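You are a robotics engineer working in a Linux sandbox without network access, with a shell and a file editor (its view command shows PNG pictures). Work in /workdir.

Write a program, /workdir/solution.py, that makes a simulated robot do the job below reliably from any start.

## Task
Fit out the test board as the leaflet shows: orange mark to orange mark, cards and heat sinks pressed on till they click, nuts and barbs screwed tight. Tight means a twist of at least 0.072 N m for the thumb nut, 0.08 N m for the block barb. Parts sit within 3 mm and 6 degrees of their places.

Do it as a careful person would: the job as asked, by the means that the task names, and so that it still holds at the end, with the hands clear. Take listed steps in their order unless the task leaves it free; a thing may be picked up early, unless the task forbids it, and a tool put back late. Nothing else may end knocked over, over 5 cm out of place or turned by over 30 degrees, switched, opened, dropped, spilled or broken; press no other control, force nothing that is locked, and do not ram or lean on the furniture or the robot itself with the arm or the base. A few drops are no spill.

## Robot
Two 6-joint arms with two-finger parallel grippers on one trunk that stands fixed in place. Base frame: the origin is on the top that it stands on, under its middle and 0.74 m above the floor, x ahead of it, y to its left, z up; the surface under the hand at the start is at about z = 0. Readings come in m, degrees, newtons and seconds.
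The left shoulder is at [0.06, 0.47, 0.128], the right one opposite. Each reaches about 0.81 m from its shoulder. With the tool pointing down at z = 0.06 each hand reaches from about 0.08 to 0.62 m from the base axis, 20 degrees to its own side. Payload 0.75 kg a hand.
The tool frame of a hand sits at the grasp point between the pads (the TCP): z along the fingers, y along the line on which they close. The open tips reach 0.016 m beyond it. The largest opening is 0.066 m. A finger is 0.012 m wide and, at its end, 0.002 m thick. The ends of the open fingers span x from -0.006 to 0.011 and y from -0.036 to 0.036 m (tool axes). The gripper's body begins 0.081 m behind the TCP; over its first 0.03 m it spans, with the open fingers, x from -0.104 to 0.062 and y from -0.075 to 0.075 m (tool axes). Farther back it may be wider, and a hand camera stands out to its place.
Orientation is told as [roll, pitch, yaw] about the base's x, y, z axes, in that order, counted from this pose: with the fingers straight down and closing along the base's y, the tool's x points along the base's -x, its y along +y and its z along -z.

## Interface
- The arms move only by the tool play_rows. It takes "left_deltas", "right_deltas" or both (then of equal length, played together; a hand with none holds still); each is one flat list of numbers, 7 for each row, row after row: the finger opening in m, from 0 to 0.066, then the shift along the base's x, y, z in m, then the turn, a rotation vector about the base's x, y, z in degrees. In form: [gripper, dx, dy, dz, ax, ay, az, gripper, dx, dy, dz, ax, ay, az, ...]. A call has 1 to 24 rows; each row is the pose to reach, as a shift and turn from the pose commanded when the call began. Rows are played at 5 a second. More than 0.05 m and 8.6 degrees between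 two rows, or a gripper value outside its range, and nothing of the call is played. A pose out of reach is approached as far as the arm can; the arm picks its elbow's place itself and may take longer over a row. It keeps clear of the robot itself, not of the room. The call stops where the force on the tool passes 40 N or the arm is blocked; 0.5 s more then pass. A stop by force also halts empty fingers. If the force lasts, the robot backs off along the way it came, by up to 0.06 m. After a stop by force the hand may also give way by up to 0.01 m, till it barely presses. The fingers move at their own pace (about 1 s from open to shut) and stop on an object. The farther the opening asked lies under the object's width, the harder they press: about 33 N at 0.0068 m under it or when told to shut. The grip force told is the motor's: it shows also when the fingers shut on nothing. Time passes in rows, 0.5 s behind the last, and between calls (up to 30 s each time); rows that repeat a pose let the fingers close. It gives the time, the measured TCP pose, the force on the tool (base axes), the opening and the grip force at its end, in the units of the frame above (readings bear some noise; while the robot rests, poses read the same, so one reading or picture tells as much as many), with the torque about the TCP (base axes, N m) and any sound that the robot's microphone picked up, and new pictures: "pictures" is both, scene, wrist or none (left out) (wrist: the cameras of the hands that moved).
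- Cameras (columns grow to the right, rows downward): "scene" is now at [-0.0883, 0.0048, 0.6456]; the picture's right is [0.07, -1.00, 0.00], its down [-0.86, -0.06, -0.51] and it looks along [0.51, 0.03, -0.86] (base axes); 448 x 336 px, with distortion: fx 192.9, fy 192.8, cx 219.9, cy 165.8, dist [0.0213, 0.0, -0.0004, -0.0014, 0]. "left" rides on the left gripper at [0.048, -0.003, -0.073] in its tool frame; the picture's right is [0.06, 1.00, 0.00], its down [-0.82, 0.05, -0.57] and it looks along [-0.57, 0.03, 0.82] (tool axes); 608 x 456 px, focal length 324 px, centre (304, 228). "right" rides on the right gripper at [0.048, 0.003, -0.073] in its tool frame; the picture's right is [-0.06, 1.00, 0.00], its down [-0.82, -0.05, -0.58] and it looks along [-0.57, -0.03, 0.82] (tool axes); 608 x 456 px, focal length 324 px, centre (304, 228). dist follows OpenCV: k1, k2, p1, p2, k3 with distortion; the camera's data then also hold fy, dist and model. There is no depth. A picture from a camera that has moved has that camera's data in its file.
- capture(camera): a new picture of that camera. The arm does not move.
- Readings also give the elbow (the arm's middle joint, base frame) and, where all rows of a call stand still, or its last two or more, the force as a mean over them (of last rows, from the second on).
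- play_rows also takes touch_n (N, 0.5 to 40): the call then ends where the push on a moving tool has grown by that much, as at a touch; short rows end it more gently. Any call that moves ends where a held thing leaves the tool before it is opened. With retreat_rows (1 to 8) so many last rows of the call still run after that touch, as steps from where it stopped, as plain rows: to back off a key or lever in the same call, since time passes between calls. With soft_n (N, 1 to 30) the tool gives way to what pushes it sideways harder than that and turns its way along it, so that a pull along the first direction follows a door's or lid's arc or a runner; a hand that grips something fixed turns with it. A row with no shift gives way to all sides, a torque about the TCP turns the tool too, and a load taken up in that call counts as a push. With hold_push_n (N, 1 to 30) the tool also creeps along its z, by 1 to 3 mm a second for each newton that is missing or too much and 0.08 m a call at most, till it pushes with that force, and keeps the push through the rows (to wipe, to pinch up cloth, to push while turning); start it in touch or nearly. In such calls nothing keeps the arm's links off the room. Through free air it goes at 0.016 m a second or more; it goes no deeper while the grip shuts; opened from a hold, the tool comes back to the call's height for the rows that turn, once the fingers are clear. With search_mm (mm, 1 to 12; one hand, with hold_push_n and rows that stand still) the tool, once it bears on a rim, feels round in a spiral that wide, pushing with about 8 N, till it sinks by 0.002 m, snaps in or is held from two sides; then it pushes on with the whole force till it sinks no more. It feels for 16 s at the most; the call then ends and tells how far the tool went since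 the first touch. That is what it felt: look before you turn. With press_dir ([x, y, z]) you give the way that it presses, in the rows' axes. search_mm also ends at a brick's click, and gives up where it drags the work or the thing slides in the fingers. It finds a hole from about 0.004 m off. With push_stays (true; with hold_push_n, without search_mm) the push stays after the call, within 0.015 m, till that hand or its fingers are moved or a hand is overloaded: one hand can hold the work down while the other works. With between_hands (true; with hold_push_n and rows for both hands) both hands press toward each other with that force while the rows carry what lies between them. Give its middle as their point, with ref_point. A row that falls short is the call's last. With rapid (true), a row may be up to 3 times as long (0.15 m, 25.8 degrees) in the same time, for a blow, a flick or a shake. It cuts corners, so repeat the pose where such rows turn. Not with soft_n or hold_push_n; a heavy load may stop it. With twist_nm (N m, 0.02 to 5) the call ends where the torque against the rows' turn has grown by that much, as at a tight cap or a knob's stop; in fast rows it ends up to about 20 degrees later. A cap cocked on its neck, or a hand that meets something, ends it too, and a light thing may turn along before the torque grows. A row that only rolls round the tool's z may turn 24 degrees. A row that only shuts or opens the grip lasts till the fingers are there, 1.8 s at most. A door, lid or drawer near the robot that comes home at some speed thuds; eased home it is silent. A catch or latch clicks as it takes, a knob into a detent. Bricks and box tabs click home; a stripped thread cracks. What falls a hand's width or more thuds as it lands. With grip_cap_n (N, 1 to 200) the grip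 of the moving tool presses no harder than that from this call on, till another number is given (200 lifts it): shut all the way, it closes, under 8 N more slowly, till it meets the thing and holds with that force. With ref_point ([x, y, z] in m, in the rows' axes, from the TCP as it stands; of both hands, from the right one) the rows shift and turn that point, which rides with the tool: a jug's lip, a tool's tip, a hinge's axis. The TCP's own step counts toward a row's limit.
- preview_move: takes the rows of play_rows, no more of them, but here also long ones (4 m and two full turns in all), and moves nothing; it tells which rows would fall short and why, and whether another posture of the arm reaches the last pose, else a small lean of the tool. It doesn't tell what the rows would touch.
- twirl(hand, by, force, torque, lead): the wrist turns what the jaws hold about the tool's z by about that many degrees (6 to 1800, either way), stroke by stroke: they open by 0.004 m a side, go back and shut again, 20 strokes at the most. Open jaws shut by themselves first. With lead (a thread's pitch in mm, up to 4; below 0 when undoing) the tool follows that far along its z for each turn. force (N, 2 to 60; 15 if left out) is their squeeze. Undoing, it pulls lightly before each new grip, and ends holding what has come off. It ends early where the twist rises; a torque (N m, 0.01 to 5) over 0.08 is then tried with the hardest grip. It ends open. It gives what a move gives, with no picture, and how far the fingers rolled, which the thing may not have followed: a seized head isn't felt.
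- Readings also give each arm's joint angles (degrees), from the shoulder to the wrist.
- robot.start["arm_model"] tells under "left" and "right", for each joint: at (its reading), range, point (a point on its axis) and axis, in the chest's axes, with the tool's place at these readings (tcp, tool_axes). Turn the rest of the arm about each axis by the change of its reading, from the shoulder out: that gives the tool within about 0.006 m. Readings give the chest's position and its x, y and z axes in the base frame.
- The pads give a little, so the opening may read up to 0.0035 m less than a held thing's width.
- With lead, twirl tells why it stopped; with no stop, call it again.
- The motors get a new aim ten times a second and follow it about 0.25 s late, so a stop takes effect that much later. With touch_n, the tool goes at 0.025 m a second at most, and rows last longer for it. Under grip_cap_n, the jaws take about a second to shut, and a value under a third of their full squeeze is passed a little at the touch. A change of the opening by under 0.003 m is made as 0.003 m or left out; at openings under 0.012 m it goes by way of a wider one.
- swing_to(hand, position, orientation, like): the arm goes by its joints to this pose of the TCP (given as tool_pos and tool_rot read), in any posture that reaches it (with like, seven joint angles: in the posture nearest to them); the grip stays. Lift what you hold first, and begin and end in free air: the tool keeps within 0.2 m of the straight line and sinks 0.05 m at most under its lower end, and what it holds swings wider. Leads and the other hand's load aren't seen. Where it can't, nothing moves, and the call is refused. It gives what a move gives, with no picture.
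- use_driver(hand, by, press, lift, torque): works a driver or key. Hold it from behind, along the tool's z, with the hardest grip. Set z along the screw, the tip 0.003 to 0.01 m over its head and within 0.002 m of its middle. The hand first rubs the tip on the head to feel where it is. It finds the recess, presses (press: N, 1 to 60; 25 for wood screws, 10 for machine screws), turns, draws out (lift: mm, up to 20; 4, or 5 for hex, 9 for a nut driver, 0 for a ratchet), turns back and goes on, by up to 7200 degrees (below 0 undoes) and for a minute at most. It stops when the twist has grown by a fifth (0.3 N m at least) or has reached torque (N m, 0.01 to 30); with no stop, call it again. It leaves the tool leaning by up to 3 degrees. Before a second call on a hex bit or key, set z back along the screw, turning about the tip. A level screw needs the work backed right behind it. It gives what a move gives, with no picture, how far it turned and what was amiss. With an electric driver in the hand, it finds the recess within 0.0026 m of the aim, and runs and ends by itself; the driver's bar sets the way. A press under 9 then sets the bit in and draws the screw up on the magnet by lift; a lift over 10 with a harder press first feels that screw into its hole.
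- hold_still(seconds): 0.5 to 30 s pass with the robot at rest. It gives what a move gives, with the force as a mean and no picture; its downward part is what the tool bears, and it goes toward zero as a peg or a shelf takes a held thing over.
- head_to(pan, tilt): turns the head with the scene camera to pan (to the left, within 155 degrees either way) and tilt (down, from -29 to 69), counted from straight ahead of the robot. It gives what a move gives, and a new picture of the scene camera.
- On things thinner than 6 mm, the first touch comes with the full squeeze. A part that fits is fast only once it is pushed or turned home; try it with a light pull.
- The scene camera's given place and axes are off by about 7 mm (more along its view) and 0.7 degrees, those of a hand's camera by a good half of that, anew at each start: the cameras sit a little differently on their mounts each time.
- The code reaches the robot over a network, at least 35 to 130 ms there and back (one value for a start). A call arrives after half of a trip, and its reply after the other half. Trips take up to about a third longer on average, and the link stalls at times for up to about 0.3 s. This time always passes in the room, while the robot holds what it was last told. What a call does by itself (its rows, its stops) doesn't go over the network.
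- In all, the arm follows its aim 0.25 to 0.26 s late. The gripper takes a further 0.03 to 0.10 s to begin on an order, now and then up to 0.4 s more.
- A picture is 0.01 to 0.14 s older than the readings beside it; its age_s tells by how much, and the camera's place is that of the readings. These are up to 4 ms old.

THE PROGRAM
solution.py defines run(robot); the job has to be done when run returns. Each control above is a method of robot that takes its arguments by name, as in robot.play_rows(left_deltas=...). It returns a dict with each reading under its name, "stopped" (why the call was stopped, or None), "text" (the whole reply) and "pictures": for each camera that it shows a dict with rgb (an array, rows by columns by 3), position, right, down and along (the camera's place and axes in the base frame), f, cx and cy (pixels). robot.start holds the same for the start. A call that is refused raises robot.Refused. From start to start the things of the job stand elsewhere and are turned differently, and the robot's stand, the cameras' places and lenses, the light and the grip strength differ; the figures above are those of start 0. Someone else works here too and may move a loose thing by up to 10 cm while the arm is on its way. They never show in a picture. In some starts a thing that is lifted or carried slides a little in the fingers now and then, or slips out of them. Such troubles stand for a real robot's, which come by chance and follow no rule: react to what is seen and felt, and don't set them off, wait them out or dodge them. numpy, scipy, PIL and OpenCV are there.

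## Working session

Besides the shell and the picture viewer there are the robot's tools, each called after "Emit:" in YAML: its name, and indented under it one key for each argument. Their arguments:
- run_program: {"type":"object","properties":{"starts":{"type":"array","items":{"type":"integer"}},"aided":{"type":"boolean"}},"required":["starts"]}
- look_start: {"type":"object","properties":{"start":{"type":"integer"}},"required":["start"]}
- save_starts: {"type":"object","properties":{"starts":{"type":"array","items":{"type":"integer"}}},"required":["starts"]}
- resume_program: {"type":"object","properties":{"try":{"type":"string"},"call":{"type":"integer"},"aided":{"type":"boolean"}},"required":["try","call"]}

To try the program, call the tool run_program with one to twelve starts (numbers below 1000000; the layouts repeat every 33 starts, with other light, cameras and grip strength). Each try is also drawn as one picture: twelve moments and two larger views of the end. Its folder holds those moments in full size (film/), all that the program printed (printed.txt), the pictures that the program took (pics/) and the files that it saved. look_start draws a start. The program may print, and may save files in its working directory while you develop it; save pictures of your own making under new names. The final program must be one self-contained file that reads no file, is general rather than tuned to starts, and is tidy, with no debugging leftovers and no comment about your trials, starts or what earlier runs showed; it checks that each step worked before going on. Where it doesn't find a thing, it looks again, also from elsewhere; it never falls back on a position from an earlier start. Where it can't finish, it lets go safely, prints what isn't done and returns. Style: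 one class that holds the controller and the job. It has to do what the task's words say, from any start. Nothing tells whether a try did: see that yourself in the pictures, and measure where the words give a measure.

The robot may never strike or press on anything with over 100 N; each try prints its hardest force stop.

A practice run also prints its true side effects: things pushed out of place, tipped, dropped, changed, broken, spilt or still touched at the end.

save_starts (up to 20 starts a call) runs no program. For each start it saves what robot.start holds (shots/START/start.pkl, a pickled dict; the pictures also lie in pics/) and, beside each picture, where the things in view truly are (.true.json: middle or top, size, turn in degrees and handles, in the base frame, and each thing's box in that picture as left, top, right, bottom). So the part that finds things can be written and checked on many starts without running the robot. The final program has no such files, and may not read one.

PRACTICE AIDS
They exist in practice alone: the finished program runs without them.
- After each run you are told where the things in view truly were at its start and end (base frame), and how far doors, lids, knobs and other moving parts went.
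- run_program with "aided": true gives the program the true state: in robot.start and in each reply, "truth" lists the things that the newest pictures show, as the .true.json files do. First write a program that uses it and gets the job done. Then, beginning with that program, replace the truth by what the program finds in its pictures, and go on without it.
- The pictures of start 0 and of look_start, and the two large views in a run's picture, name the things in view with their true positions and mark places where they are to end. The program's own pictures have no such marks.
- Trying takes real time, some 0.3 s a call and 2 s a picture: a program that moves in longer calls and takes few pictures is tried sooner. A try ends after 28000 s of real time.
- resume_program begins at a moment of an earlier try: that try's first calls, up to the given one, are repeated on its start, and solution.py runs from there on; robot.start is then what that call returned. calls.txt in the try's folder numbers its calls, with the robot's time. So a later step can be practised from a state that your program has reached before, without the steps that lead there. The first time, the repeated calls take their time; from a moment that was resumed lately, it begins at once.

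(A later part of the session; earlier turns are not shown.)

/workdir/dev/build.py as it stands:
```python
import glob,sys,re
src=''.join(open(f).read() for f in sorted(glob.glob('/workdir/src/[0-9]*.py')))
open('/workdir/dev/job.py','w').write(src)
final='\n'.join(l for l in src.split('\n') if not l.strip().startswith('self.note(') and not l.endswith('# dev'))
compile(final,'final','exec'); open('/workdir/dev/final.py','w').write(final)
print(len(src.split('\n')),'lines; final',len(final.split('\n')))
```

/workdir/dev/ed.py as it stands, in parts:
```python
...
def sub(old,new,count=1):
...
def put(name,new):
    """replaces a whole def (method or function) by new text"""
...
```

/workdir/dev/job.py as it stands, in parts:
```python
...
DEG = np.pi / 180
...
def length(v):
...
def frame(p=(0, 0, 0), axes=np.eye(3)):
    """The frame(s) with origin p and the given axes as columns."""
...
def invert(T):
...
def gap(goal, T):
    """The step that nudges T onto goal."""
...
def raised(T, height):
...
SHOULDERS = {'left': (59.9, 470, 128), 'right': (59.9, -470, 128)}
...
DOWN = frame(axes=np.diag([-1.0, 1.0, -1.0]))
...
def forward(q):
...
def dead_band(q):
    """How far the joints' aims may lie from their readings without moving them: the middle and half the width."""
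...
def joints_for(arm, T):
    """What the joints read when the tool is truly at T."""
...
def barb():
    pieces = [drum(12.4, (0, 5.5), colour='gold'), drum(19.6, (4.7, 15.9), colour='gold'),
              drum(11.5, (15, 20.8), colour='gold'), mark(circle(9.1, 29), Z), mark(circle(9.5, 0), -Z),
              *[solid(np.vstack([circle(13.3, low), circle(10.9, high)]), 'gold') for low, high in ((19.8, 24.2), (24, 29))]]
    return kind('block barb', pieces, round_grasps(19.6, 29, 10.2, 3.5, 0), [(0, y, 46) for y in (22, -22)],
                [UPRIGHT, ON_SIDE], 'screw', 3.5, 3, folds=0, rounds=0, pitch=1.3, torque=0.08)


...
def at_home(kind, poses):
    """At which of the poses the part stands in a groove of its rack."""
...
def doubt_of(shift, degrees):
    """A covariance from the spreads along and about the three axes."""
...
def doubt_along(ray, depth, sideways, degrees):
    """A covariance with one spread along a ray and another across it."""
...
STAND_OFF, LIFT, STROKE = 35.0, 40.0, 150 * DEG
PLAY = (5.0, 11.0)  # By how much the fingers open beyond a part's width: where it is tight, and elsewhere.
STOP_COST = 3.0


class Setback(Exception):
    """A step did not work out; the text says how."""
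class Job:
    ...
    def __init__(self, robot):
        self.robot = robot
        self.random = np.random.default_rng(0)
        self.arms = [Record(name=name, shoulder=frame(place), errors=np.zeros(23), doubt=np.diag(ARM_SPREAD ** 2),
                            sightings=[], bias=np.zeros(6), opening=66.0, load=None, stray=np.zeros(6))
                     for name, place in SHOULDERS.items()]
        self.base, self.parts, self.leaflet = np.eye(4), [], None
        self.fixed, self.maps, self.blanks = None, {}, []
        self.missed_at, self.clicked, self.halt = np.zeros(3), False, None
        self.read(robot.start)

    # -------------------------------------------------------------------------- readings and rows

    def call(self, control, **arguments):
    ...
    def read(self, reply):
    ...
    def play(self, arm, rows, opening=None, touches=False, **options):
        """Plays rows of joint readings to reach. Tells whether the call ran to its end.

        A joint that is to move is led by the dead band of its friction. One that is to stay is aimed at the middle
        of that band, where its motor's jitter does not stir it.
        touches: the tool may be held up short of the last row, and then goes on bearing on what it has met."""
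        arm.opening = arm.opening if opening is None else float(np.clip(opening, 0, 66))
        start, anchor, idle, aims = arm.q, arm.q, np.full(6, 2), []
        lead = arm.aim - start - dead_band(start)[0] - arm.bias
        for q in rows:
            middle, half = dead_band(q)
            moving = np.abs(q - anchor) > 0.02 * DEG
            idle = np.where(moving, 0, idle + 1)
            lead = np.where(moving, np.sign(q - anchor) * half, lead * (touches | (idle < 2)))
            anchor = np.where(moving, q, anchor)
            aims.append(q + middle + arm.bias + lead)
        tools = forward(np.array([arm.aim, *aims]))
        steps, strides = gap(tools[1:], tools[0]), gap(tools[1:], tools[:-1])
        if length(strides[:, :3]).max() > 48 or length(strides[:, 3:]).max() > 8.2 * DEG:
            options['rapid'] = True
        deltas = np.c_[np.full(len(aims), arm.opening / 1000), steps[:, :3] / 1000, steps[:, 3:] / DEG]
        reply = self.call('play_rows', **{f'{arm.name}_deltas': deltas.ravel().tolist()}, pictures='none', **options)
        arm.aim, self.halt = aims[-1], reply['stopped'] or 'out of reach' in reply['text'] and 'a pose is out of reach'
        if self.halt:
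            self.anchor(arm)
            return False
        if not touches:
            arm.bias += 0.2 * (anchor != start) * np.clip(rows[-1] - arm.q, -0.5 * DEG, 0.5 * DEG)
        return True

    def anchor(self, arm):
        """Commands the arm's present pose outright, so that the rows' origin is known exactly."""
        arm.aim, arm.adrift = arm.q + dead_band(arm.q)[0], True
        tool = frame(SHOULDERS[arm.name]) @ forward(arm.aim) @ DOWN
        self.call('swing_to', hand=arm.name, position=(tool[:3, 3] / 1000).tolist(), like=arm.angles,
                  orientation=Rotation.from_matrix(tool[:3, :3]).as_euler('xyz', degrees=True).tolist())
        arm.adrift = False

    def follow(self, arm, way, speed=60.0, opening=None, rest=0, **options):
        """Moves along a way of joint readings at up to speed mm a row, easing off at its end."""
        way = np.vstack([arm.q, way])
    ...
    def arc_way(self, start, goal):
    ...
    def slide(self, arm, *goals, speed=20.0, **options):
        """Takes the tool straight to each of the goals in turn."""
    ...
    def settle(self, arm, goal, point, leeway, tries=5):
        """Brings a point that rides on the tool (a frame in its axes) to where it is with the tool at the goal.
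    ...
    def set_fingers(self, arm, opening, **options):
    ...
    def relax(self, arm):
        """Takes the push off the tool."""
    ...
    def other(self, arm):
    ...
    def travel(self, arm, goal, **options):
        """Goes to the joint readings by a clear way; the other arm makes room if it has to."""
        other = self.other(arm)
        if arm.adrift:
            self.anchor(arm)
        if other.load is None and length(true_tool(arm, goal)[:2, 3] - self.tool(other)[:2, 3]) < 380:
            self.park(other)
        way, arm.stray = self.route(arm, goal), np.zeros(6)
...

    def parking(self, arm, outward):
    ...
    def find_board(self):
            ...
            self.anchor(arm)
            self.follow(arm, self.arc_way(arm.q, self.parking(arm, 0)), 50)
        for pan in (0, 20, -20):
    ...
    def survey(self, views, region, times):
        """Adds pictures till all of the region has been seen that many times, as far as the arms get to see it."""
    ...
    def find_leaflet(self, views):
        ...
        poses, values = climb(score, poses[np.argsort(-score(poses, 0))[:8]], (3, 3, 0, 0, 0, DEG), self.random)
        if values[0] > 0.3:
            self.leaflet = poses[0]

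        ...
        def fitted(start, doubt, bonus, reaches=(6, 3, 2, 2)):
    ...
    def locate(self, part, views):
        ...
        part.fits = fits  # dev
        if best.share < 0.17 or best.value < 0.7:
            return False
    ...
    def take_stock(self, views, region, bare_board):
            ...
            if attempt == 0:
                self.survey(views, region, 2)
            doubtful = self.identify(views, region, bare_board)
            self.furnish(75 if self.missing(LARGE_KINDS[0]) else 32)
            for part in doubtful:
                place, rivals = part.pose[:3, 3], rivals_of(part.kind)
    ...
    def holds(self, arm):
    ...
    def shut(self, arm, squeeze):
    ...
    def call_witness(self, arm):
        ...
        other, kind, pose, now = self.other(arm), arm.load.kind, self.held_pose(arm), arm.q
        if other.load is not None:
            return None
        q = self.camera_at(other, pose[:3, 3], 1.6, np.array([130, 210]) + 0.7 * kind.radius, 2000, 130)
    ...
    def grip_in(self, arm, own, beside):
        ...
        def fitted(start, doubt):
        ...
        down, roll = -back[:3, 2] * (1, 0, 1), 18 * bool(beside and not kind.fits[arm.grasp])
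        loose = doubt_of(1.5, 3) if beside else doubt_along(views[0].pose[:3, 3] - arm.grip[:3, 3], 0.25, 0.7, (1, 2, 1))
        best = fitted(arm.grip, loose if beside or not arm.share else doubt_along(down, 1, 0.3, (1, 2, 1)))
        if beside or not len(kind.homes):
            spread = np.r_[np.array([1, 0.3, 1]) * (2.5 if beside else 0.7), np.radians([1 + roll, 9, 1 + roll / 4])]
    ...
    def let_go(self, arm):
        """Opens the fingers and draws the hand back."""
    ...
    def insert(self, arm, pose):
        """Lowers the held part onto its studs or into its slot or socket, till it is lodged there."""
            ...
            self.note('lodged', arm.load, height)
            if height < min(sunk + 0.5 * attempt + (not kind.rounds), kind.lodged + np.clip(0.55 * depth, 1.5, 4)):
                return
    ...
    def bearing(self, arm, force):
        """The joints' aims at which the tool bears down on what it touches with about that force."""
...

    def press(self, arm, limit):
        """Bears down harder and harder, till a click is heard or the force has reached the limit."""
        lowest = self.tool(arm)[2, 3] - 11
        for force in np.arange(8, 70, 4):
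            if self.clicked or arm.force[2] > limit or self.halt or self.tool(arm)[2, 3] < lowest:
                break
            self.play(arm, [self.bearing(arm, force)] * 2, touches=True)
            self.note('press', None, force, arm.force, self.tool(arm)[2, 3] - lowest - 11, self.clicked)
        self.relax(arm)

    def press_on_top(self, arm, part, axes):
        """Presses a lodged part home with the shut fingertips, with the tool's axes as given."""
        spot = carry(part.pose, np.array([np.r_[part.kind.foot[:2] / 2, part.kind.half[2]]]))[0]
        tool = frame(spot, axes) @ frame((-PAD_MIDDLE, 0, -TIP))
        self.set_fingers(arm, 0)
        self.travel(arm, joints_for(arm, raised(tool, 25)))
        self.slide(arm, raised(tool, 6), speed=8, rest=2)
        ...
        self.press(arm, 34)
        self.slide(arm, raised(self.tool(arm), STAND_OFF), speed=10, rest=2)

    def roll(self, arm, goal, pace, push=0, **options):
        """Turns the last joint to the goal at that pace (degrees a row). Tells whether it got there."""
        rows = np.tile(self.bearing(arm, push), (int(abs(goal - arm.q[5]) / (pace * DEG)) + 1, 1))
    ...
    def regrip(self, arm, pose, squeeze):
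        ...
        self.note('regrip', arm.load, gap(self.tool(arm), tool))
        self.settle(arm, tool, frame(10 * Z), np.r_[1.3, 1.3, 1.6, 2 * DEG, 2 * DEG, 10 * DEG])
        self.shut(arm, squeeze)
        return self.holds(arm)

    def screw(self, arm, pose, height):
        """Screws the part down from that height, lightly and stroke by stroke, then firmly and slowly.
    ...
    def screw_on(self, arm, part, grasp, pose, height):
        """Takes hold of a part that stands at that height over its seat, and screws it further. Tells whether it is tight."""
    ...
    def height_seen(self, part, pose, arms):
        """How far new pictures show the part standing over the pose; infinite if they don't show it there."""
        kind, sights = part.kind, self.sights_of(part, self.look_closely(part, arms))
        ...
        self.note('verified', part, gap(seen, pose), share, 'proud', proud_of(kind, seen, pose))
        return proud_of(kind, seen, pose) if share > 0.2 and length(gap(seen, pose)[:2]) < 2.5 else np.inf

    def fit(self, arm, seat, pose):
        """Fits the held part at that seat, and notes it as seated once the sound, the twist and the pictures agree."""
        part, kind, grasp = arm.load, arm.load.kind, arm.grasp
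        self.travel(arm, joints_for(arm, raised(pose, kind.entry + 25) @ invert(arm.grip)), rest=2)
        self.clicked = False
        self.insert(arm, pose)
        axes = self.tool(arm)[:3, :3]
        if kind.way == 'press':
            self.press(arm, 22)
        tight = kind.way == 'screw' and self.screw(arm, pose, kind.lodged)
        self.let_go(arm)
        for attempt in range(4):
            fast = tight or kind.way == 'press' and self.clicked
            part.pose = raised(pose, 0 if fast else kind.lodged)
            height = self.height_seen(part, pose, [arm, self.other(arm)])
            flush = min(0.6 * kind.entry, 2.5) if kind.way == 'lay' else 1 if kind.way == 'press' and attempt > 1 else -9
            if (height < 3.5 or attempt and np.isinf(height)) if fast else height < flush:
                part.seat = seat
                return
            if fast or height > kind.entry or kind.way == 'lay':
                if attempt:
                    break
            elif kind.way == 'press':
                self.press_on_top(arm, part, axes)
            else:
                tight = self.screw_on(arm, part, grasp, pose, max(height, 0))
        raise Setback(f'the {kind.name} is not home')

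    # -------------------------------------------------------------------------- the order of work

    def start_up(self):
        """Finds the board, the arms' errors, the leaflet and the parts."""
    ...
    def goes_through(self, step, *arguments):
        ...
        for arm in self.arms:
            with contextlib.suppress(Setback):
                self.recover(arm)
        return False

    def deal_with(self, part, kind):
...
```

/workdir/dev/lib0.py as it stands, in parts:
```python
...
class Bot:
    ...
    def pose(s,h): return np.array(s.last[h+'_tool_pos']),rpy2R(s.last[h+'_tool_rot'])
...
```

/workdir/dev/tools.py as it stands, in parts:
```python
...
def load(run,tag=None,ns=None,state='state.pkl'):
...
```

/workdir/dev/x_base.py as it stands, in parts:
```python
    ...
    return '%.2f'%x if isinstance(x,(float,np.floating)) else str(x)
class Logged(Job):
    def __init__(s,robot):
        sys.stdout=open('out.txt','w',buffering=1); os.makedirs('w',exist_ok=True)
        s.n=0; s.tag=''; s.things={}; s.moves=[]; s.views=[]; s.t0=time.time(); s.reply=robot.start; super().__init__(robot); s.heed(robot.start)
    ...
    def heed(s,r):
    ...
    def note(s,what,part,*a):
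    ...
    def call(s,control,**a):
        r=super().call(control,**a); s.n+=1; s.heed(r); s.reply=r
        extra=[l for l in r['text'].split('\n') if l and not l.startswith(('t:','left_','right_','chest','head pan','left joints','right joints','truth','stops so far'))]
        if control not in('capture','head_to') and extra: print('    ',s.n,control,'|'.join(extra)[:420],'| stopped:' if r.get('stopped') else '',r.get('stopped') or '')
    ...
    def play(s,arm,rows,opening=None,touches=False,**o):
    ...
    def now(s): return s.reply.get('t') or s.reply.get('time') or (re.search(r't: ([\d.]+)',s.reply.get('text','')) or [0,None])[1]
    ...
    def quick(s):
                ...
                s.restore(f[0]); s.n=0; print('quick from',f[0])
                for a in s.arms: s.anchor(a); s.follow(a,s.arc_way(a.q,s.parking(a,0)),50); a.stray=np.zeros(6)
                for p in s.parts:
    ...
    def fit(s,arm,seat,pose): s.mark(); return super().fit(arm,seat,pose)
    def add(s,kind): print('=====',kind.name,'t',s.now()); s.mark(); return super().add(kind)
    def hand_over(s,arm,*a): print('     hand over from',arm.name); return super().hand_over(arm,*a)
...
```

```bash
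cd /workdir/dev && cat > /tmp/p4.py <<'EOF'
from ed import *
sub("""        arm.opening = arm.opening if opening is None else float(np.clip(opening, 0, 66))
""","""        if arm.adrift:
            self.anchor(arm)
        arm.opening = arm.opening if opening is None else float(np.clip(opening, 0, 66))
""")
sub("""        if self.halt:
            self.anchor(arm)
            return False
""","""        if self.halt:
            for each in self.arms:
                each.aim, each.adrift = each.q, True
            return False
""")
put('anchor','''
    def anchor(self, arm):
        """Commands the arm's present pose outright, so that the rows' origin is known exactly again."""
        aim = arm.q + dead_band(arm.q)[0]
        tool = frame(SHOULDERS[arm.name]) @ forward(aim) @ DOWN
        with contextlib.suppress(Setback):
            self.call('swing_to', hand=arm.name, position=(tool[:3, 3] / 1000).tolist(), like=arm.angles,
                      orientation=Rotation.from_matrix(tool[:3, :3]).as_euler('xyz', degrees=True).tolist())
            arm.aim, arm.adrift = aim, False
''')
sub("""        if arm.adrift:
            self.anchor(arm)
        if other.load is None and length""","""        if other.load is None and length""")
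sub("""        self.read(robot.start)
""","""        self.read(robot.start)
        for arm in self.arms:
            arm.aim, arm.adrift = arm.q, True
""")
sub("""            self.anchor(arm)
            self.follow(arm, self.arc_way(arm.q, self.parking(arm, 0)), 50)""","""            self.follow(arm, self.arc_way(arm.q, self.parking(arm, 0)), 50)""")
sub("        if other.load is not None:\n            return None","        if other.load is not None or not kind.folds:\n            return None")
sub('''looks at''','''looks at''') if False else None
sub("""        best = fitted(arm.grip, loose if beside or not arm.share else doubt_along(down, 1, 0.3, (1, 2, 1)))
""","""        best = fitted(arm.grip, loose)
        if arm.share and not beside and length(gap(best.grip, arm.grip)[:3]) > 0.7:
            best = fitted(arm.grip, doubt_along(down, 2, 0.2, (1, 2, 1)))
""")
sub("""        loose = doubt_of(1.5, 3) if beside else doubt_along(views[0].pose[:3, 3] - arm.grip[:3, 3], 0.25, 0.7, (1, 2, 1))
""","""        ray = views[0].pose[:3, 3] - arm.grip[:3, 3]
        loose = doubt_of(1.5, 3) if beside else doubt_along(ray, 0.1 if arm.share else 0.25, 0.7, (1, 2, 1))
""")
sub("[(0, y, 46) for y in (22, -22)],","[(0, y, 45.6) for y in (22, -22)],")
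sub("'screw', 3.5, 3, folds=0, rounds=0","'screw', 3.9, 3.9, folds=0, rounds=0")
sub("""            if height < min(sunk + 0.5 * attempt + (not kind.rounds), kind.lodged + np.clip(0.55 * depth, 1.5, 4)):""",
"""            if height < min(sunk + 0.5 * attempt, kind.lodged + np.clip(0.55 * depth, 1.5, 4)) + 3.5 * (not depth):""")
sub("""        if values[0] > 0.3:
            self.leaflet""","""        if values[0] > 0.2:
            self.leaflet""")
sub("""                self.survey(views, region, 2)
""","""                self.survey(views, region, 2)
            if self.leaflet is None:
                self.find_leaflet(views)
""")
sub("if best.share < 0.17 or best.value < 0.7:","if best.share < 0.17 or best.value < 0.7 + 0.15 * at_home(best.kind, best.seen[None])[0]:")
put('press','''
    def press(self, arm, limit):
        """Bears down harder and harder, till a click is heard or the force has reached the limit. Tells whether it clicked."""
        lowest = self.tool(arm)[2, 3] - 11
        for force in np.arange(8, 70, 4):
            if self.clicked or arm.force[2] > limit or self.halt or self.tool(arm)[2, 3] < lowest:
                break
            self.play(arm, [self.bearing(arm, force)] * 2, touches=True)
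            self.note('press', None, force, arm.force, self.tool(arm)[2, 3] - lowest - 11, self.clicked)
        self.relax(arm)
        return self.clicked
''')
sub("""        self.set_fingers(arm, 0)
        self.travel(arm, joints_for(arm, raised(tool, 25)))""","""        self.clicked = False
        self.set_fingers(arm, 0)
        self.travel(arm, joints_for(arm, raised(tool, 25)))""")
sub("""        self.slide(arm, raised(self.tool(arm), STAND_OFF), speed=10, rest=2)

    def roll""","""        self.slide(arm, raised(self.tool(arm), STAND_OFF), speed=10, rest=2)
        return self.clicked

    def roll""")
sub("with the tool's axes as given.","with the tool's axes as given. Tells whether it clicked.")
sub("""        self.settle(arm, tool, frame(10 * Z), np.r_[1.3, 1.3, 1.6, 2 * DEG, 2 * DEG, 10 * DEG])
        self.shut(arm, squeeze)
        return self.holds(arm)""","""        with contextlib.suppress(Setback):
            self.settle(arm, tool, frame(10 * Z), np.r_[1.3, 1.3, 1.6, 2 * DEG, 2 * DEG, 10 * DEG])
        self.shut(arm, squeeze)
        return self.holds(arm)""")
put('fit','''
    def fit(self, arm, seat, pose):
        """Fits the held part at that seat, and notes it as seated once the sound, the twist and the pictures agree."""
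        part, kind, grasp, arms = arm.load, arm.load.kind, arm.grasp, [arm, self.other(arm)]
        self.travel(arm, joints_for(arm, raised(pose, kind.entry + 25) @ invert(arm.grip)), rest=2)
        self.clicked = False
        self.insert(arm, pose)
        axes = self.tool(arm)[:3, :3]
        fast = self.press(arm, 22) if kind.way == 'press' else kind.way == 'screw' and self.screw(arm, pose, kind.lodged)
        self.let_go(arm)
        for tries_left in range(3, -1, -1):
            part.pose = raised(pose, 0 if fast else kind.lodged)
            height = self.height_seen(part, pose, arms)
            height = self.height_seen(part, pose, arms) if height is None else height
            if fast:
                home = height is None or height < FLUSH[kind.way] or not tries_left
            elif kind.way == 'lay':
                home = height is not None and height < min(0.6 * kind.entry, FLUSH['lay'])
            else:
                home = kind.way == 'press' and not tries_left and height is not None and height < kind.lodged / 2
            if home:
                part.seat = seat
                return
            if height is None or kind.way == 'lay' or not tries_left:
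                break
            if kind.way == 'press':
                fast |= self.press_on_top(arm, part, axes)
            else:
                fast = self.screw_on(arm, part, grasp, pose, max(height, 0))
        raise Setback(f'the {kind.name} is not home')
''')
sub("infinite if they don't show it there","None if they don't show it there")
sub("< 2.5 else np.inf","< 2.5 else None")
sub("STOP_COST = 3.0\n","STOP_COST = 3.0\nFLUSH = {'lay': 2.5, 'press': 3.5, 'screw': 2.0}  # How far over its seat a part that is home may seem to stand.\n")
EOF
PYTHONPATH=. python3 /tmp/p4.py; python3 build.py
python3 - <<'EOF'
import re
s=open('/workdir/dev/x_base.py').read()
s=s.replace("""        r=super().call(control,**a); s.n+=1; s.heed(r); s.reply=r
""","""        if s.limit and (s.t>s.limit or s.t-s.t_add>s.patience): raise TimeoutError('guard')
        try: r=super().call(control,**a)
        except Setback as e: print('    ',s.n,'REFUSED',e); raise
        s.n+=1; s.heed(r); s.reply=r; s.t=r.get('t') or s.t
""")
s=s.replace("class Logged(Job):\n","class Logged(Job):\n    limit=3000; patience=600; t=0; t_add=0\n")
s=s.replace("def add(s,kind): print('=====',kind.name,'t',s.now());","def add(s,kind): s.t_add=s.t; print('=====',kind.name,'t',s.t);")
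s=s.replace("for a in s.arms: s.anchor(a); s.follow","for a in s.arms: a.aim,a.adrift=a.q,True; s.follow")
open('/workdir/dev/x_base.py','w').write(s)
EOF
cat > /workdir/dev/p1.py <<'EOF'
from tools import *
import json
# planner on the true start poses of all layouts, after a perception-free set-up
V,st0=load('022_start0',ns=[])
def pose_of(k,t,shift):
    return None
for n in map(int,sys.argv[1:]):
    T={}
    for f in glob.glob(f'/workdir/shots/{n}/**/*.true.json',recursive=True):
        t=json.load(open(f)); t=t if isinstance(t,list) else t.get('things',t)
        for x in t: T[(x['name'],*x['centre'])]=x
    print(n,[x for x in T.values() if x['name']=='graphics card'])
EOF
cd /workdir/dev; python3 p1.py 3 13 14 16 17 19 20 25 32 | cut -c1-420; ls ../runs/013_start13 ../runs/013_start13/w | head -20
```

```text
2364 lines; final 2342
3 []
13 []
14 []
16 []
17 []
19 []
20 []
25 []
32 []
../runs/013_start13:
calls.txt
counts.pkl
film
film.png
out.txt
pics
printed.txt
solution.py
state.pkl
w

../runs/013_start13/w:
004.png
006.pkl
006.png
008.pkl
008.png
010.pkl
010.png
```

```bash
cd /workdir && ls && ls src dev && wc -l src/*.py && cat dev/x_base.py && cat solution.py
```

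```text
dev
pics
runs
shots
solution.py
src
src_bak1
src_bak2
start0
v
dev:
__pycache__
b1.py
bmap1.py
bmap2.py
bmap3.py
bmap4.py
bmap5.py
build.py
cal1.py
cal2.py
d1.py
d2.py
d3.py
d4.py
d5.py
d6.py
d7.py
e1.py
e10.py
e11.py
e12.py
e13.py
e14.py
e15.py
e2.py
e3.py
e4.py
e5.py
e6.py
e7.py
e8.py
e9.py
ed.py
ex.py
final.py
fit_block_barb.pkl
fit_graphics_card.pkl
fit_long_heat_sink.pkl
fit_mounting_spring.pkl
fit_narrow_heat_sink.pkl
fit_processor.pkl
fit_square_heat_sink.pkl
fit_thumb_nut.pkl
fit_water_block.pkl
g1.py
g2.py
g3.py
g4.py
job.py
kin.py
lag1.py
lag10.py
lag11.py
lag2.py
lag3.py
lag4.py
lag5.py
lag6.py
lag7.py
lag8.py
lag9.py
lg.sh
lib0.py
m1.py
m10.py
m11.py
m12.py
m13.py
m14.py
m15.py
m2.py
m3.py
m4.py
m5.py
m6.py
m7.py
m8.py
m9.py
mv.py
p1.py
places.pkl
pm.py
s1.py
s2.py
self.pkl
sheet.py
st1.py
t1.py
t2.py
tools.py
x_base.py
x_fit1.py
x_ins.py
x_self.py

src:
10_geometry.py
15_solids.py
20_pads.py
22_room.py
24_parts.py
30_camera.py
35_fit.py
40_search.py
60_robot.py
70_find.py
75_plan.py
80_handle.py
85_fit.py
   242 src/10_geometry.py
   110 src/15_solids.py
    33 src/20_pads.py
   144 src/22_room.py
   172 src/24_parts.py
   112 src/30_camera.py
    95 src/35_fit.py
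   235 src/40_search.py
   430 src/60_robot.py
   188 src/70_find.py
    98 src/75_plan.py
   204 src/80_handle.py
   300 src/85_fit.py
  2363 total
import sys,time,pickle,os,traceback,re; sys.path.insert(0,'/workdir/dev')
from job import *
np.set_printoptions(precision=2,suppress=True,linewidth=190)
KIND={k.name:k for k in KINDS}
def plain(bodies):
    names={id(m):n for n,m in dict(F1=FINGERS[1],F0=FINGERS[-1],PALM=PALM,FORE=FORE,UPPER=UPPER).items()}; names.update({id(k.model):k.name for k in KINDS})
    return [(names[id(m)],T) for m,T in bodies]
def fmt(x):
    if isinstance(x,np.ndarray) and x.shape==(6,): return '[%.1f %.1f %.1f | %.1f %.1f %.1f]'%(*x[:3],*x[3:]/DEG)
    if isinstance(x,np.ndarray): return str(x.round(1))
    return '%.2f'%x if isinstance(x,(float,np.floating)) else str(x)
class Logged(Job):
    limit=3000; patience=600; t=0; t_add=0
    def __init__(s,robot):
        sys.stdout=open('out.txt','w',buffering=1); os.makedirs('w',exist_ok=True)
        s.n=0; s.tag=''; s.things={}; s.moves=[]; s.views=[]; s.t0=time.time(); s.reply=robot.start; super().__init__(robot); s.heed(robot.start)
        s.start_no=int(re.search(r'start(\d+)',os.getcwd()).group(1))
    def heed(s,r):
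        s.truth=r.get('truth') or []
        for t in s.truth:
            c=np.array(t['centre'])*1000
            for k in list(s.things):
                if k[0]==t['name'] and length(c-k[1:])<5: del s.things[k]
            s.things[(t['name'],*c)]=t
    def shift(s): return np.r_[np.round((s.base[:2,3]-(-303,-25))/50)*50+(-303,-25),0]
    def true_near(s,part,place=None):
        place=part.pose[:3,3] if place is None else place
        c=[(np.array(t['centre'])*1000+s.shift(),t) for t in s.truth if t['name']==part.kind.name]
        if not c: return ''
        p,t=min(c,key=lambda c:length(c[0]-place)); return 'true %s yaw %s tilt %s'%(p.round(),t.get('yaw'),t.get('tilt'))
    def note(s,what,part,*a):
        print('%4d'%s.n,what,*[fmt(x) for x in a], ('%s at %s up %s %s'%(part.kind.name,part.pose[:3,3].round(1),part.pose[2,:3].round(2),s.true_near(part))) if what in('examined','verified','doubtful','not found') else '', ' '.join('%.2f'%f.value for f in getattr(part,'fits',[])) if what in('examined','doubtful','not found') else '')
    def call(s,control,**a):
        if s.limit and (s.t>s.limit or s.t-s.t_add>s.patience): raise TimeoutError('guard')
        try: r=super().call(control,**a)
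        except Setback as e: print('    ',s.n,'REFUSED',e); raise
        s.n+=1; s.heed(r); s.reply=r; s.t=r.get('t') or s.t
        extra=[l for l in r['text'].split('\n') if l and not l.startswith(('t:','left_','right_','chest','head pan','left joints','right joints','truth','stops so far'))]
        if control not in('capture','head_to') and extra: print('    ',s.n,control,'|'.join(extra)[:420],'| stopped:' if r.get('stopped') else '',r.get('stopped') or '')
        return r
    def play(s,arm,rows,opening=None,touches=False,**o):
        q0,l0=arm.q,arm.aim; ok=super().play(arm,rows,opening,touches,**o); s.moves.append((s.n,arm.name,q0,l0,np.array(rows),arm.q,arm.aim,np.r_[arm.force,arm.torque],ok,{**o,'touches':touches})); return ok
    def shoot(s,cam):
        v=super().shoot(cam); v.n=s.n; cv2.imwrite('w/%03d.png'%s.n,v.rgb[:,:,::-1]); return v
    def place_view(s,v):
        v=super().place_view(v); a=v.arm
        if not hasattr(v,'tag'): v.tag,v.truth=s.tag,s.truth
        pickle.dump(dict(n=v.n,tag=v.tag,arm=a.name,q=v.q,pose=v.pose,tool=v.tool,width=v.width,f=v.f,fix=v.fix,truth=v.truth,blockers=plain(v.blockers),cover=plain(v.cover),
            mount=mount_frame(a),load=a.load and (a.load.kind.name,a.grasp,a.grip),parts=[(p.kind.name,p.pose,p.seat) for p in s.parts]),open('w/%03d.pkl'%v.n,'wb'))
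        return v
    def save(s,name='state.pkl'):
        ix=lambda p:None if p is None else [i for i,q in enumerate(s.parts) if q is p][0]
        pickle.dump(dict(n=s.n,arms=[{**vars(a),'load':ix(a.load)} for a in s.arms],base=s.base,moves=s.moves if name=='state.pkl' else [],things=s.things,leaflet=s.leaflet,blanks=[(k.name,p) for k,p in s.blanks],
            parts=[{**{k:v for k,v in vars(p).items() if k not in('views','fits')},'kind':p.kind.name} for p in s.parts]),open(name,'wb'))
        print('saved',name,s.n,'calls',round(time.time()-s.t0),'s real',round(time.process_time(),1),'s cpu, t',s.now())
    def now(s): return s.reply.get('t') or s.reply.get('time') or (re.search(r't: ([\d.]+)',s.reply.get('text','')) or [0,None])[1]
    def mark(s): s.save('w/at%d.pk'%s.n)
    def restore(s,name):
        st=pickle.load(open(name,'rb')); s.parts=[Record(**{**p,'kind':KIND[p['kind']]}) for p in st['parts']]
        s.arms=[Record(**{**a,'load':None if a['load'] is None else s.parts[a['load']]}) for a in st['arms']]
        s.base,s.leaflet,s.n=st['base'],st['leaflet'],st['n']; s.blanks=[(KIND[k],p) for k,p in st['blanks']]; s.furnish(); s.read(s.robot.start)
    def quick(s):
        import glob
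        for d in sorted(glob.glob('/workdir/runs/*_start%d'%s.start_no))[::-1]:
            f=sorted(glob.glob(d+'/w/at*.pk'),key=lambda f:int(f.split('at')[-1][:-3]))
            if f and int(d.split('/')[-1][:3])>=22 and int(f[0].split('at')[-1][:-3])>60:
                s.restore(f[0]); s.n=0; print('quick from',f[0])
                for a in s.arms: a.aim,a.adrift=a.q,True; s.follow(a,s.arc_way(a.q,s.parking(a,0)),50); a.stray=np.zeros(6)
                for p in s.parts:
                    if p.kind is SPRING and p.pose[2,2]<0: p.pose=p.pose@UPSIDE_DOWN
                return True
        return False
    def fit(s,arm,seat,pose): s.mark(); return super().fit(arm,seat,pose)
    def add(s,kind): s.t_add=s.t; print('=====',kind.name,'t',s.t); s.mark(); return super().add(kind)
    def hand_over(s,arm,*a): print('     hand over from',arm.name); return super().hand_over(arm,*a)
    def search(s,kind): print('     search',kind.name,s.missed_at.round()); return super().search(kind)
    def take(s,arm,part,grasp):
        T=part.pose@part.kind.grasps[grasp]; print('     take',part.kind.name,arm.name,grasp,'lean %.0f'%np.degrees(np.arccos(np.clip(-T[2,2],-1,1))),'w',part.kind.width[grasp],'fits',part.kind.fits[grasp]); return super().take(arm,part,grasp)
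    def job(s,todo=None,fresh=True):
        try:
            if fresh=='quick' and s.quick(): pass
            elif fresh: s.start_up(); print('missing',[(k.name,s.missing(k)) for k in KINDS if s.missing(k)],'t',s.reply.get('t'))
            for kind in ([KINDS[k] for k in todo] if todo else [k for k in KINDS for _ in s.free_seats(k)]):
                try: s.add(kind)
                except Setback as e:
                    print('GAVE UP',e); s.stand_down()
                    if kind.name in('water block','mounting spring'): break
            s.stand_down(); print('LEFT',[(k.name,len(s.free_seats(k))) for k in KINDS if s.free_seats(k)])
        except Exception: print(traceback.format_exc())
        finally: s.save()
import sys; sys.path.insert(0,'/workdir/dev')
from x_base import *
def run(robot):
    j=Logged(robot); j.job({0:[8,9],1:[4,7],7:[4,7],12:[9,8],4:[0,1,9]}[j.start_no],'quick')
```

```bash
cd /workdir && cat src/85_fit.py
```

```text
    # -------------------------------------------------------------------------- fitting

    def height_over(self, arm, pose):
        return gap(self.held_pose(arm), pose)[2]

    def dip(self, arm, pose):
        """Brings the held part down on its first touch over the pose, the last of the way by the shoulder alone."""
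        kind = arm.load.kind
        touch = joints_for(arm, nudged(raised(pose, kind.entry) @ invert(arm.grip), -arm.stray))
        down = -np.eye(6)[1] / jacobian(touch)[2, 1]
        leeway = np.r_[0.7, 0.7, 2, 1.2 * DEG, 1.2 * DEG, 0.6 / kind.radius if kind.folds else 10 * DEG]
        self.settle(arm, nudged(true_tool(arm, touch - 3 * down), arm.stray), arm.grip @ frame(kind.foot), leeway, 4)
        self.note('aimed', arm.load, gap(self.held_pose(arm), pose))
        depth = self.height_over(arm, pose) - kind.entry + 5
        self.bear(arm, arm.q + np.outer([0.3, 0.6, 0.85, 1, 1], depth * down))
        self.note('dipped', arm.load, gap(self.held_pose(arm), pose), arm.force)

    def bear(self, arm, rows):
        if not self.play(arm, rows, touches=True):
            raise Setback(self.halt)

    def feel(self, arm, pose, sunk):
        """Leads the held part's foot along a widening spiral by the wrist, bearing down lightly, till it has sunk."""
        kind, t = arm.load.kind, np.linspace(0, 1, 49)[1:]
        foot = (invert(shoulder_frame(arm)) @ self.held_pose(arm) @ frame(kind.foot))[:3, 3]
        slopes, rows = jacobian(arm.q + joint_errors(arm, arm.q), foot), np.tile(arm.q, (len(t), 1))
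        spiral = (0.5 + 3 * t)[:, None] * np.c_[np.cos(12 * np.pi * t), np.sin(12 * np.pi * t), 0 * t]
        rows[:, 3:] += spiral @ np.linalg.inv(slopes[[0, 1, 5], 3:]).T
        rows[:, 1] -= 4 / slopes[2, 1]
        for stretch in np.split(rows, 4)[:kind.rounds]:
            if self.height_over(arm, pose) > sunk:
                self.bear(arm, stretch)
                self.note('  spiral', None, gap(self.held_pose(arm), pose), arm.force)

    def insert(self, arm, pose):
        """Lowers the held part onto its studs or into its slot or socket, till it is lodged there."""
        part, kind = arm.load, arm.load.kind
        witness = self.call_witness(arm) if len(kind.homes) or part.failures else None
        depth = kind.entry - kind.lodged
        sunk = kind.lodged + max(0.3 * depth - 0.7, depth - 3.2)
        self.check_grip(arm, witness)
        for attempt in range(6):
            if not self.is_free(arm, joints_for(arm, raised(pose, 2) @ invert(arm.grip))[None], ignored=part, alone=True)[0]:
                raise Setback(f'the {kind.name} has shifted in the fingers')
            self.slide(arm, raised(pose, kind.entry + 7) @ invert(arm.grip), speed=6, rest=2)
            self.check_grip(arm, witness)
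            self.dip(arm, frame(np.r_[self.random.normal(0, 0.25 * attempt, 2), 0]) @ pose)
            self.feel(arm, pose, sunk)
            height = self.height_over(arm, pose)
            if kind.lodged + 1 < height < sunk:
                self.slide(arm, frame(-np.r_[gap(self.held_pose(arm), pose)[:2] / 2, height - kind.lodged + 3]) @ self.tool(arm),
                           speed=3, rest=2, touches=True)
                self.note('lowered', arm.load, gap(self.held_pose(arm), pose), arm.force)
            if kind.folds and kind.entry > 4:
                self.check_grip(arm, witness)
            height = max(self.height_over(arm, pose), proud_of(kind, self.held_pose(arm), pose) - 0.025 * kind.radius)
            self.note('lodged', arm.load, height)
            if height < min(sunk + 0.5 * attempt, kind.lodged + np.clip(0.55 * depth, 1.5, 4)) + 3.5 * (not depth):
                return
            self.slide(arm, raised(self.tool(arm), kind.entry + 9 - self.height_over(arm, pose)), speed=4, rest=2)
            witness = witness or self.call_witness(arm)
            self.check_grip(arm, witness)
        raise Setback(f'the {kind.name} does not go in')

    def bearing(self, arm, force):
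        """The joints' aims at which the tool bears down on what it touches with about that force."""
        return arm.q - force * jacobian(arm.q)[2] / STIFFNESS

    def press(self, arm, limit):
        """Bears down harder and harder, till a click is heard or the force has reached the limit. Tells whether it clicked."""
        lowest = self.tool(arm)[2, 3] - 11
        for force in np.arange(8, 70, 4):
            if self.clicked or arm.force[2] > limit or self.halt or self.tool(arm)[2, 3] < lowest:
                break
            self.play(arm, [self.bearing(arm, force)] * 2, touches=True)
            self.note('press', None, force, arm.force, self.tool(arm)[2, 3] - lowest - 11, self.clicked)
        self.relax(arm)
        return self.clicked

    def press_on_top(self, arm, part, axes):
        """Presses a lodged part home with the shut fingertips, with the tool's axes as given. Tells whether it clicked."""
        spot = carry(part.pose, np.array([np.r_[part.kind.foot[:2] / 2, part.kind.half[2]]]))[0]
        tool = frame(spot, axes) @ frame((-PAD_MIDDLE, 0, -TIP))
        self.clicked = False
        self.set_fingers(arm, 0)
        self.travel(arm, joints_for(arm, raised(tool, 25)))
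        self.slide(arm, raised(tool, 6), speed=8, rest=2)
        self.look(arm)
        self.settle(arm, raised(tool, 5), frame(TIP * Z), np.r_[0.7, 0.7, 2, [3 * DEG] * 3])
        self.slide(arm, raised(tool, -3), speed=3, rest=2, touches=True)
        self.press(arm, 34)
        self.slide(arm, raised(self.tool(arm), STAND_OFF), speed=10, rest=2)
        return self.clicked

    def roll(self, arm, goal, pace, push=0, **options):
        """Turns the last joint to the goal at that pace (degrees a row). Tells whether it got there."""
        rows = np.tile(self.bearing(arm, push), (int(abs(goal - arm.q[5]) / (pace * DEG)) + 1, 1))
        rows[:, 5] = np.linspace(arm.q[5], goal, len(rows) + 1)[1:]
        return self.play(arm, rows, touches=push > 0, **options)

    def regrip(self, arm, pose, squeeze):
        """Opens the fingers, rolls the hand back and shuts it again on a round part that stands at the pose.

        Tells whether it has got hold of it."""
        kind = arm.load.kind
        self.play(arm, [arm.q], kind.width[arm.grasp] + 8)
        self.roll(arm, -STROKE, 22)
        tool = facing(-Z, self.tool(arm)[:3, 1], (pose @ kind.grasps[arm.grasp])[:3, 3])
        self.note('regrip', arm.load, gap(self.tool(arm), tool))
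        with contextlib.suppress(Setback):
            self.settle(arm, tool, frame(10 * Z), np.r_[1.3, 1.3, 1.6, 2 * DEG, 2 * DEG, 10 * DEG])
        self.shut(arm, squeeze)
        return self.holds(arm)

    def screw(self, arm, pose, height):
        """Screws the part down from that height, lightly and stroke by stroke, then firmly and slowly.

        Tells whether it is tight."""
        kind, lowest = arm.load.kind, height - 1.5 * arm.load.kind.pitch
        self.shut(arm, 12)
        while height > -3.5 * kind.pitch and self.holds(arm):
            start = arm.q[5]
            free = self.roll(arm, STROKE, 22, 3 * (height > lowest), twist_nm=0.06)
            height -= kind.pitch * max(arm.q[5] - start, 1) / (2 * np.pi)
            self.note('stroke', arm.load, free, (arm.q[5] - start) / DEG, height, arm.torque, arm.force, arm.width, self.height_over(arm, pose))
            if not free and self.regrip(arm, raised(pose, max(height, 0)), 200):
                start = arm.q[5]  # dev
                free = self.roll(arm, arm.q[5] + 70 * DEG, 3, twist_nm=1.6 * kind.torque)
                self.note('tighten', arm.load, free, (arm.q[5] - start) / DEG, arm.torque, arm.force, arm.width)
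                if not free and 'torque grew' in self.halt and self.holds(arm):
                    return True
            self.regrip(arm, raised(pose, max(height, 0)), 12)
        return False

    def screw_on(self, arm, part, grasp, pose, height):
        """Takes hold of a part that stands at that height over its seat, and screws it further. Tells whether it is tight."""
        tool = raised(pose, height) @ part.kind.grasps[grasp]
        self.set_fingers(arm, part.kind.width[grasp] + 8)
        self.travel(arm, joints_for(arm, backed(tool, STAND_OFF)), rest=2)
        self.look(arm)
        self.slide(arm, backed(tool, 0.8 * STAND_OFF), backed(tool, 4), tool, speed=8, rest=2)
        arm.load, arm.grasp, arm.grip = part, grasp, invert(part.kind.grasps[grasp])
        tight = self.regrip(arm, raised(pose, height), 12) and self.screw(arm, pose, height)
        self.let_go(arm)
        return tight

    def height_seen(self, part, pose, arms):
        """How far new pictures show the part standing over the pose; None if they don't show it there."""
        kind, sights = part.kind, self.sights_of(part, self.look_closely(part, arms))
        fits = [fit_edges(sights, raised(pose, height), doubt_of((1, 1, 2), 3 if kind.folds else 1))
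                for height in np.arange(0, min(kind.entry, 7) + 1, 2)]
        seen, _, share = max(fits, key=lambda fit: fit[2])
        part.pose = seen if share > 0.2 else part.pose
        self.note('verified', part, gap(seen, pose), share, 'proud', proud_of(kind, seen, pose))
        return proud_of(kind, seen, pose) if share > 0.2 and length(gap(seen, pose)[:2]) < 2.5 else None

    def fit(self, arm, seat, pose):
        """Fits the held part at that seat, and notes it as seated once the sound, the twist and the pictures agree."""
        part, kind, grasp, arms = arm.load, arm.load.kind, arm.grasp, [arm, self.other(arm)]
        self.travel(arm, joints_for(arm, raised(pose, kind.entry + 25) @ invert(arm.grip)), rest=2)
        self.clicked = False
        self.insert(arm, pose)
        axes = self.tool(arm)[:3, :3]
        fast = self.press(arm, 22) if kind.way == 'press' else kind.way == 'screw' and self.screw(arm, pose, kind.lodged)
        self.let_go(arm)
        for tries_left in range(3, -1, -1):
            part.pose = raised(pose, 0 if fast else kind.lodged)
            height = self.height_seen(part, pose, arms)
            height = self.height_seen(part, pose, arms) if height is None else height
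            if fast:
                home = height is None or height < FLUSH[kind.way] or not tries_left
            elif kind.way == 'lay':
                home = height is not None and height < min(0.6 * kind.entry, FLUSH['lay'])
            else:
                home = kind.way == 'press' and not tries_left and height is not None and height < kind.lodged / 2
            if home:
                part.seat = seat
                return
            if height is None or kind.way == 'lay' or not tries_left:
                break
            if kind.way == 'press':
                fast |= self.press_on_top(arm, part, axes)
            else:
                fast = self.screw_on(arm, part, grasp, pose, max(height, 0))
        raise Setback(f'the {kind.name} is not home')

    # -------------------------------------------------------------------------- the order of work

    def start_up(self):
        """Finds the board, the arms' errors, the leaflet and the parts."""
        self.find_board()
        views = []
        for arm in self.nearest_arms(np.zeros(2)):
            self.furnish(75, 30)
            views += self.calibrate(arm)
        views = [self.place_view(view) for view in views]
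        self.find_leaflet(views)
        self.take_stock(views, TABLE, True)

    def advance(self, part, aside=False):
        """Takes a part to its seat, or to a stop on the table. Tells whether there was a way to take it.

        A part that has twice failed to go in from one grip is gripped anew first."""
        anew = self.holder(part) is not None and part.failures % 2 == 0
        plan = self.plan(part, anew, aside) if self.holder(part) else self.pick_up(part, aside)
        for step in range(5 if plan else 0):
            if self.holder(part):
                self.move_on(self.holder(part), plan, not (aside or anew and step == 0))
        return plan is not None

    def on_board(self, part):
        points = carry(part.pose, part.kind.outline)
        return touching(points * (1, 1, 0) + 10 * Z, -2, [(PCB, UPRIGHT)]).any()

    def next_part(self, kind):
        """The part to deal with next: one in hand, one in trouble, one that lies on the board, or the handiest."""
        def rank(part):
            ease = self.choose_grasp(part, self.plan(part, False))[0] if part.kind is kind else 0
            return not self.holder(part), part.failures % 4 == 0, not self.on_board(part), ease

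        return min((part for part in self.loose_parts()
                    if part.kind is kind or self.holder(part) or self.on_board(part) and part.failures < 3),
                   key=rank, default=None)

    def make_room(self, part):
        """Sets the nearest loose neighbour of a part aside."""
        own = cKDTree(carry(part.pose, part.kind.outline))
        gaps = [(own.query(carry(other.pose, other.kind.outline))[0].min(), other)
                for other in self.loose_parts() if other is not part]
        for distance, other in sorted(gaps, key=lambda entry: entry[0]):
            if distance < 70 and self.advance(other, True):
                return
        raise Setback(f'no grasp gets the {part.kind.name} fitted')

    def recover(self, arm):
        """After a setback: notes a part that has been lost, and gets the hand clear of what is around it."""
        self.relax(arm)
        if arm.load is not None and not self.holds(arm):
            part, pose, arm.load = arm.load, self.held_pose(arm), None
            part.pose = dropped(part.kind, pose[None], self.ground(part))[0]
        if not self.is_free(arm, arm.q[None], 2, alone=True)[0]:
            tool = self.tool(arm)
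            goal = backed(tool, STAND_OFF) if arm.load is None else raised(tool, 30)
            self.follow(arm, self.straight_way(arm, tool, goal), 8, rest=2)

    def goes_through(self, step, *arguments):
        """Does a step, and recovers if that ends in a setback. Tells whether it ended without one."""
        try:
            step(*arguments)
            return True
        except Setback as setback:
            print(f'Setback: {setback}.')
        for arm in self.arms:
            with contextlib.suppress(Setback):
                self.recover(arm)
        return False

    def deal_with(self, part, kind):
        """Takes a part of that kind onward and any other out of the way, or makes room for doing so."""
        if not self.advance(part, part.kind is not kind):
            self.make_room(part)

    def add(self, kind):
        """Fits one more part of that kind."""
        wanted = len(self.free_seats(kind)) - 1
        for _ in range(16):
            if self.missing(kind) and len(self.free_arms()) == 2:
                self.goes_through(self.search, kind)
            part = self.next_part(kind)
            if part is None:
                raise Setback(f'a {kind.name} is not to be found')
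            part.failures += not self.goes_through(self.deal_with, part, kind)
            if len(self.free_seats(kind)) == wanted:
                return
        raise Setback(f'the {kind.name} does not get fitted')

    def stand_down(self):
        """Puts down what the hands still hold, and takes them clear of the board."""
        for arm in self.arms * 3:
            if arm.load is not None:
                self.goes_through(self.advance, arm.load, True)
        for arm in self.arms:
            self.goes_through(self.park, arm)

    def run(self):
        try:
            self.start_up()
            for kind in KINDS:
                while self.free_seats(kind):
                    self.add(kind)
        except Setback as setback:
            left = ', '.join(f'{len(self.free_seats(kind))} x {kind.name}' for kind in KINDS if self.free_seats(kind))
            print(f'Stopped: {setback}. Not done: {left}.')
        if self.fixed is not None:
            self.stand_down()


def run(robot):
    Job(robot).run()
```

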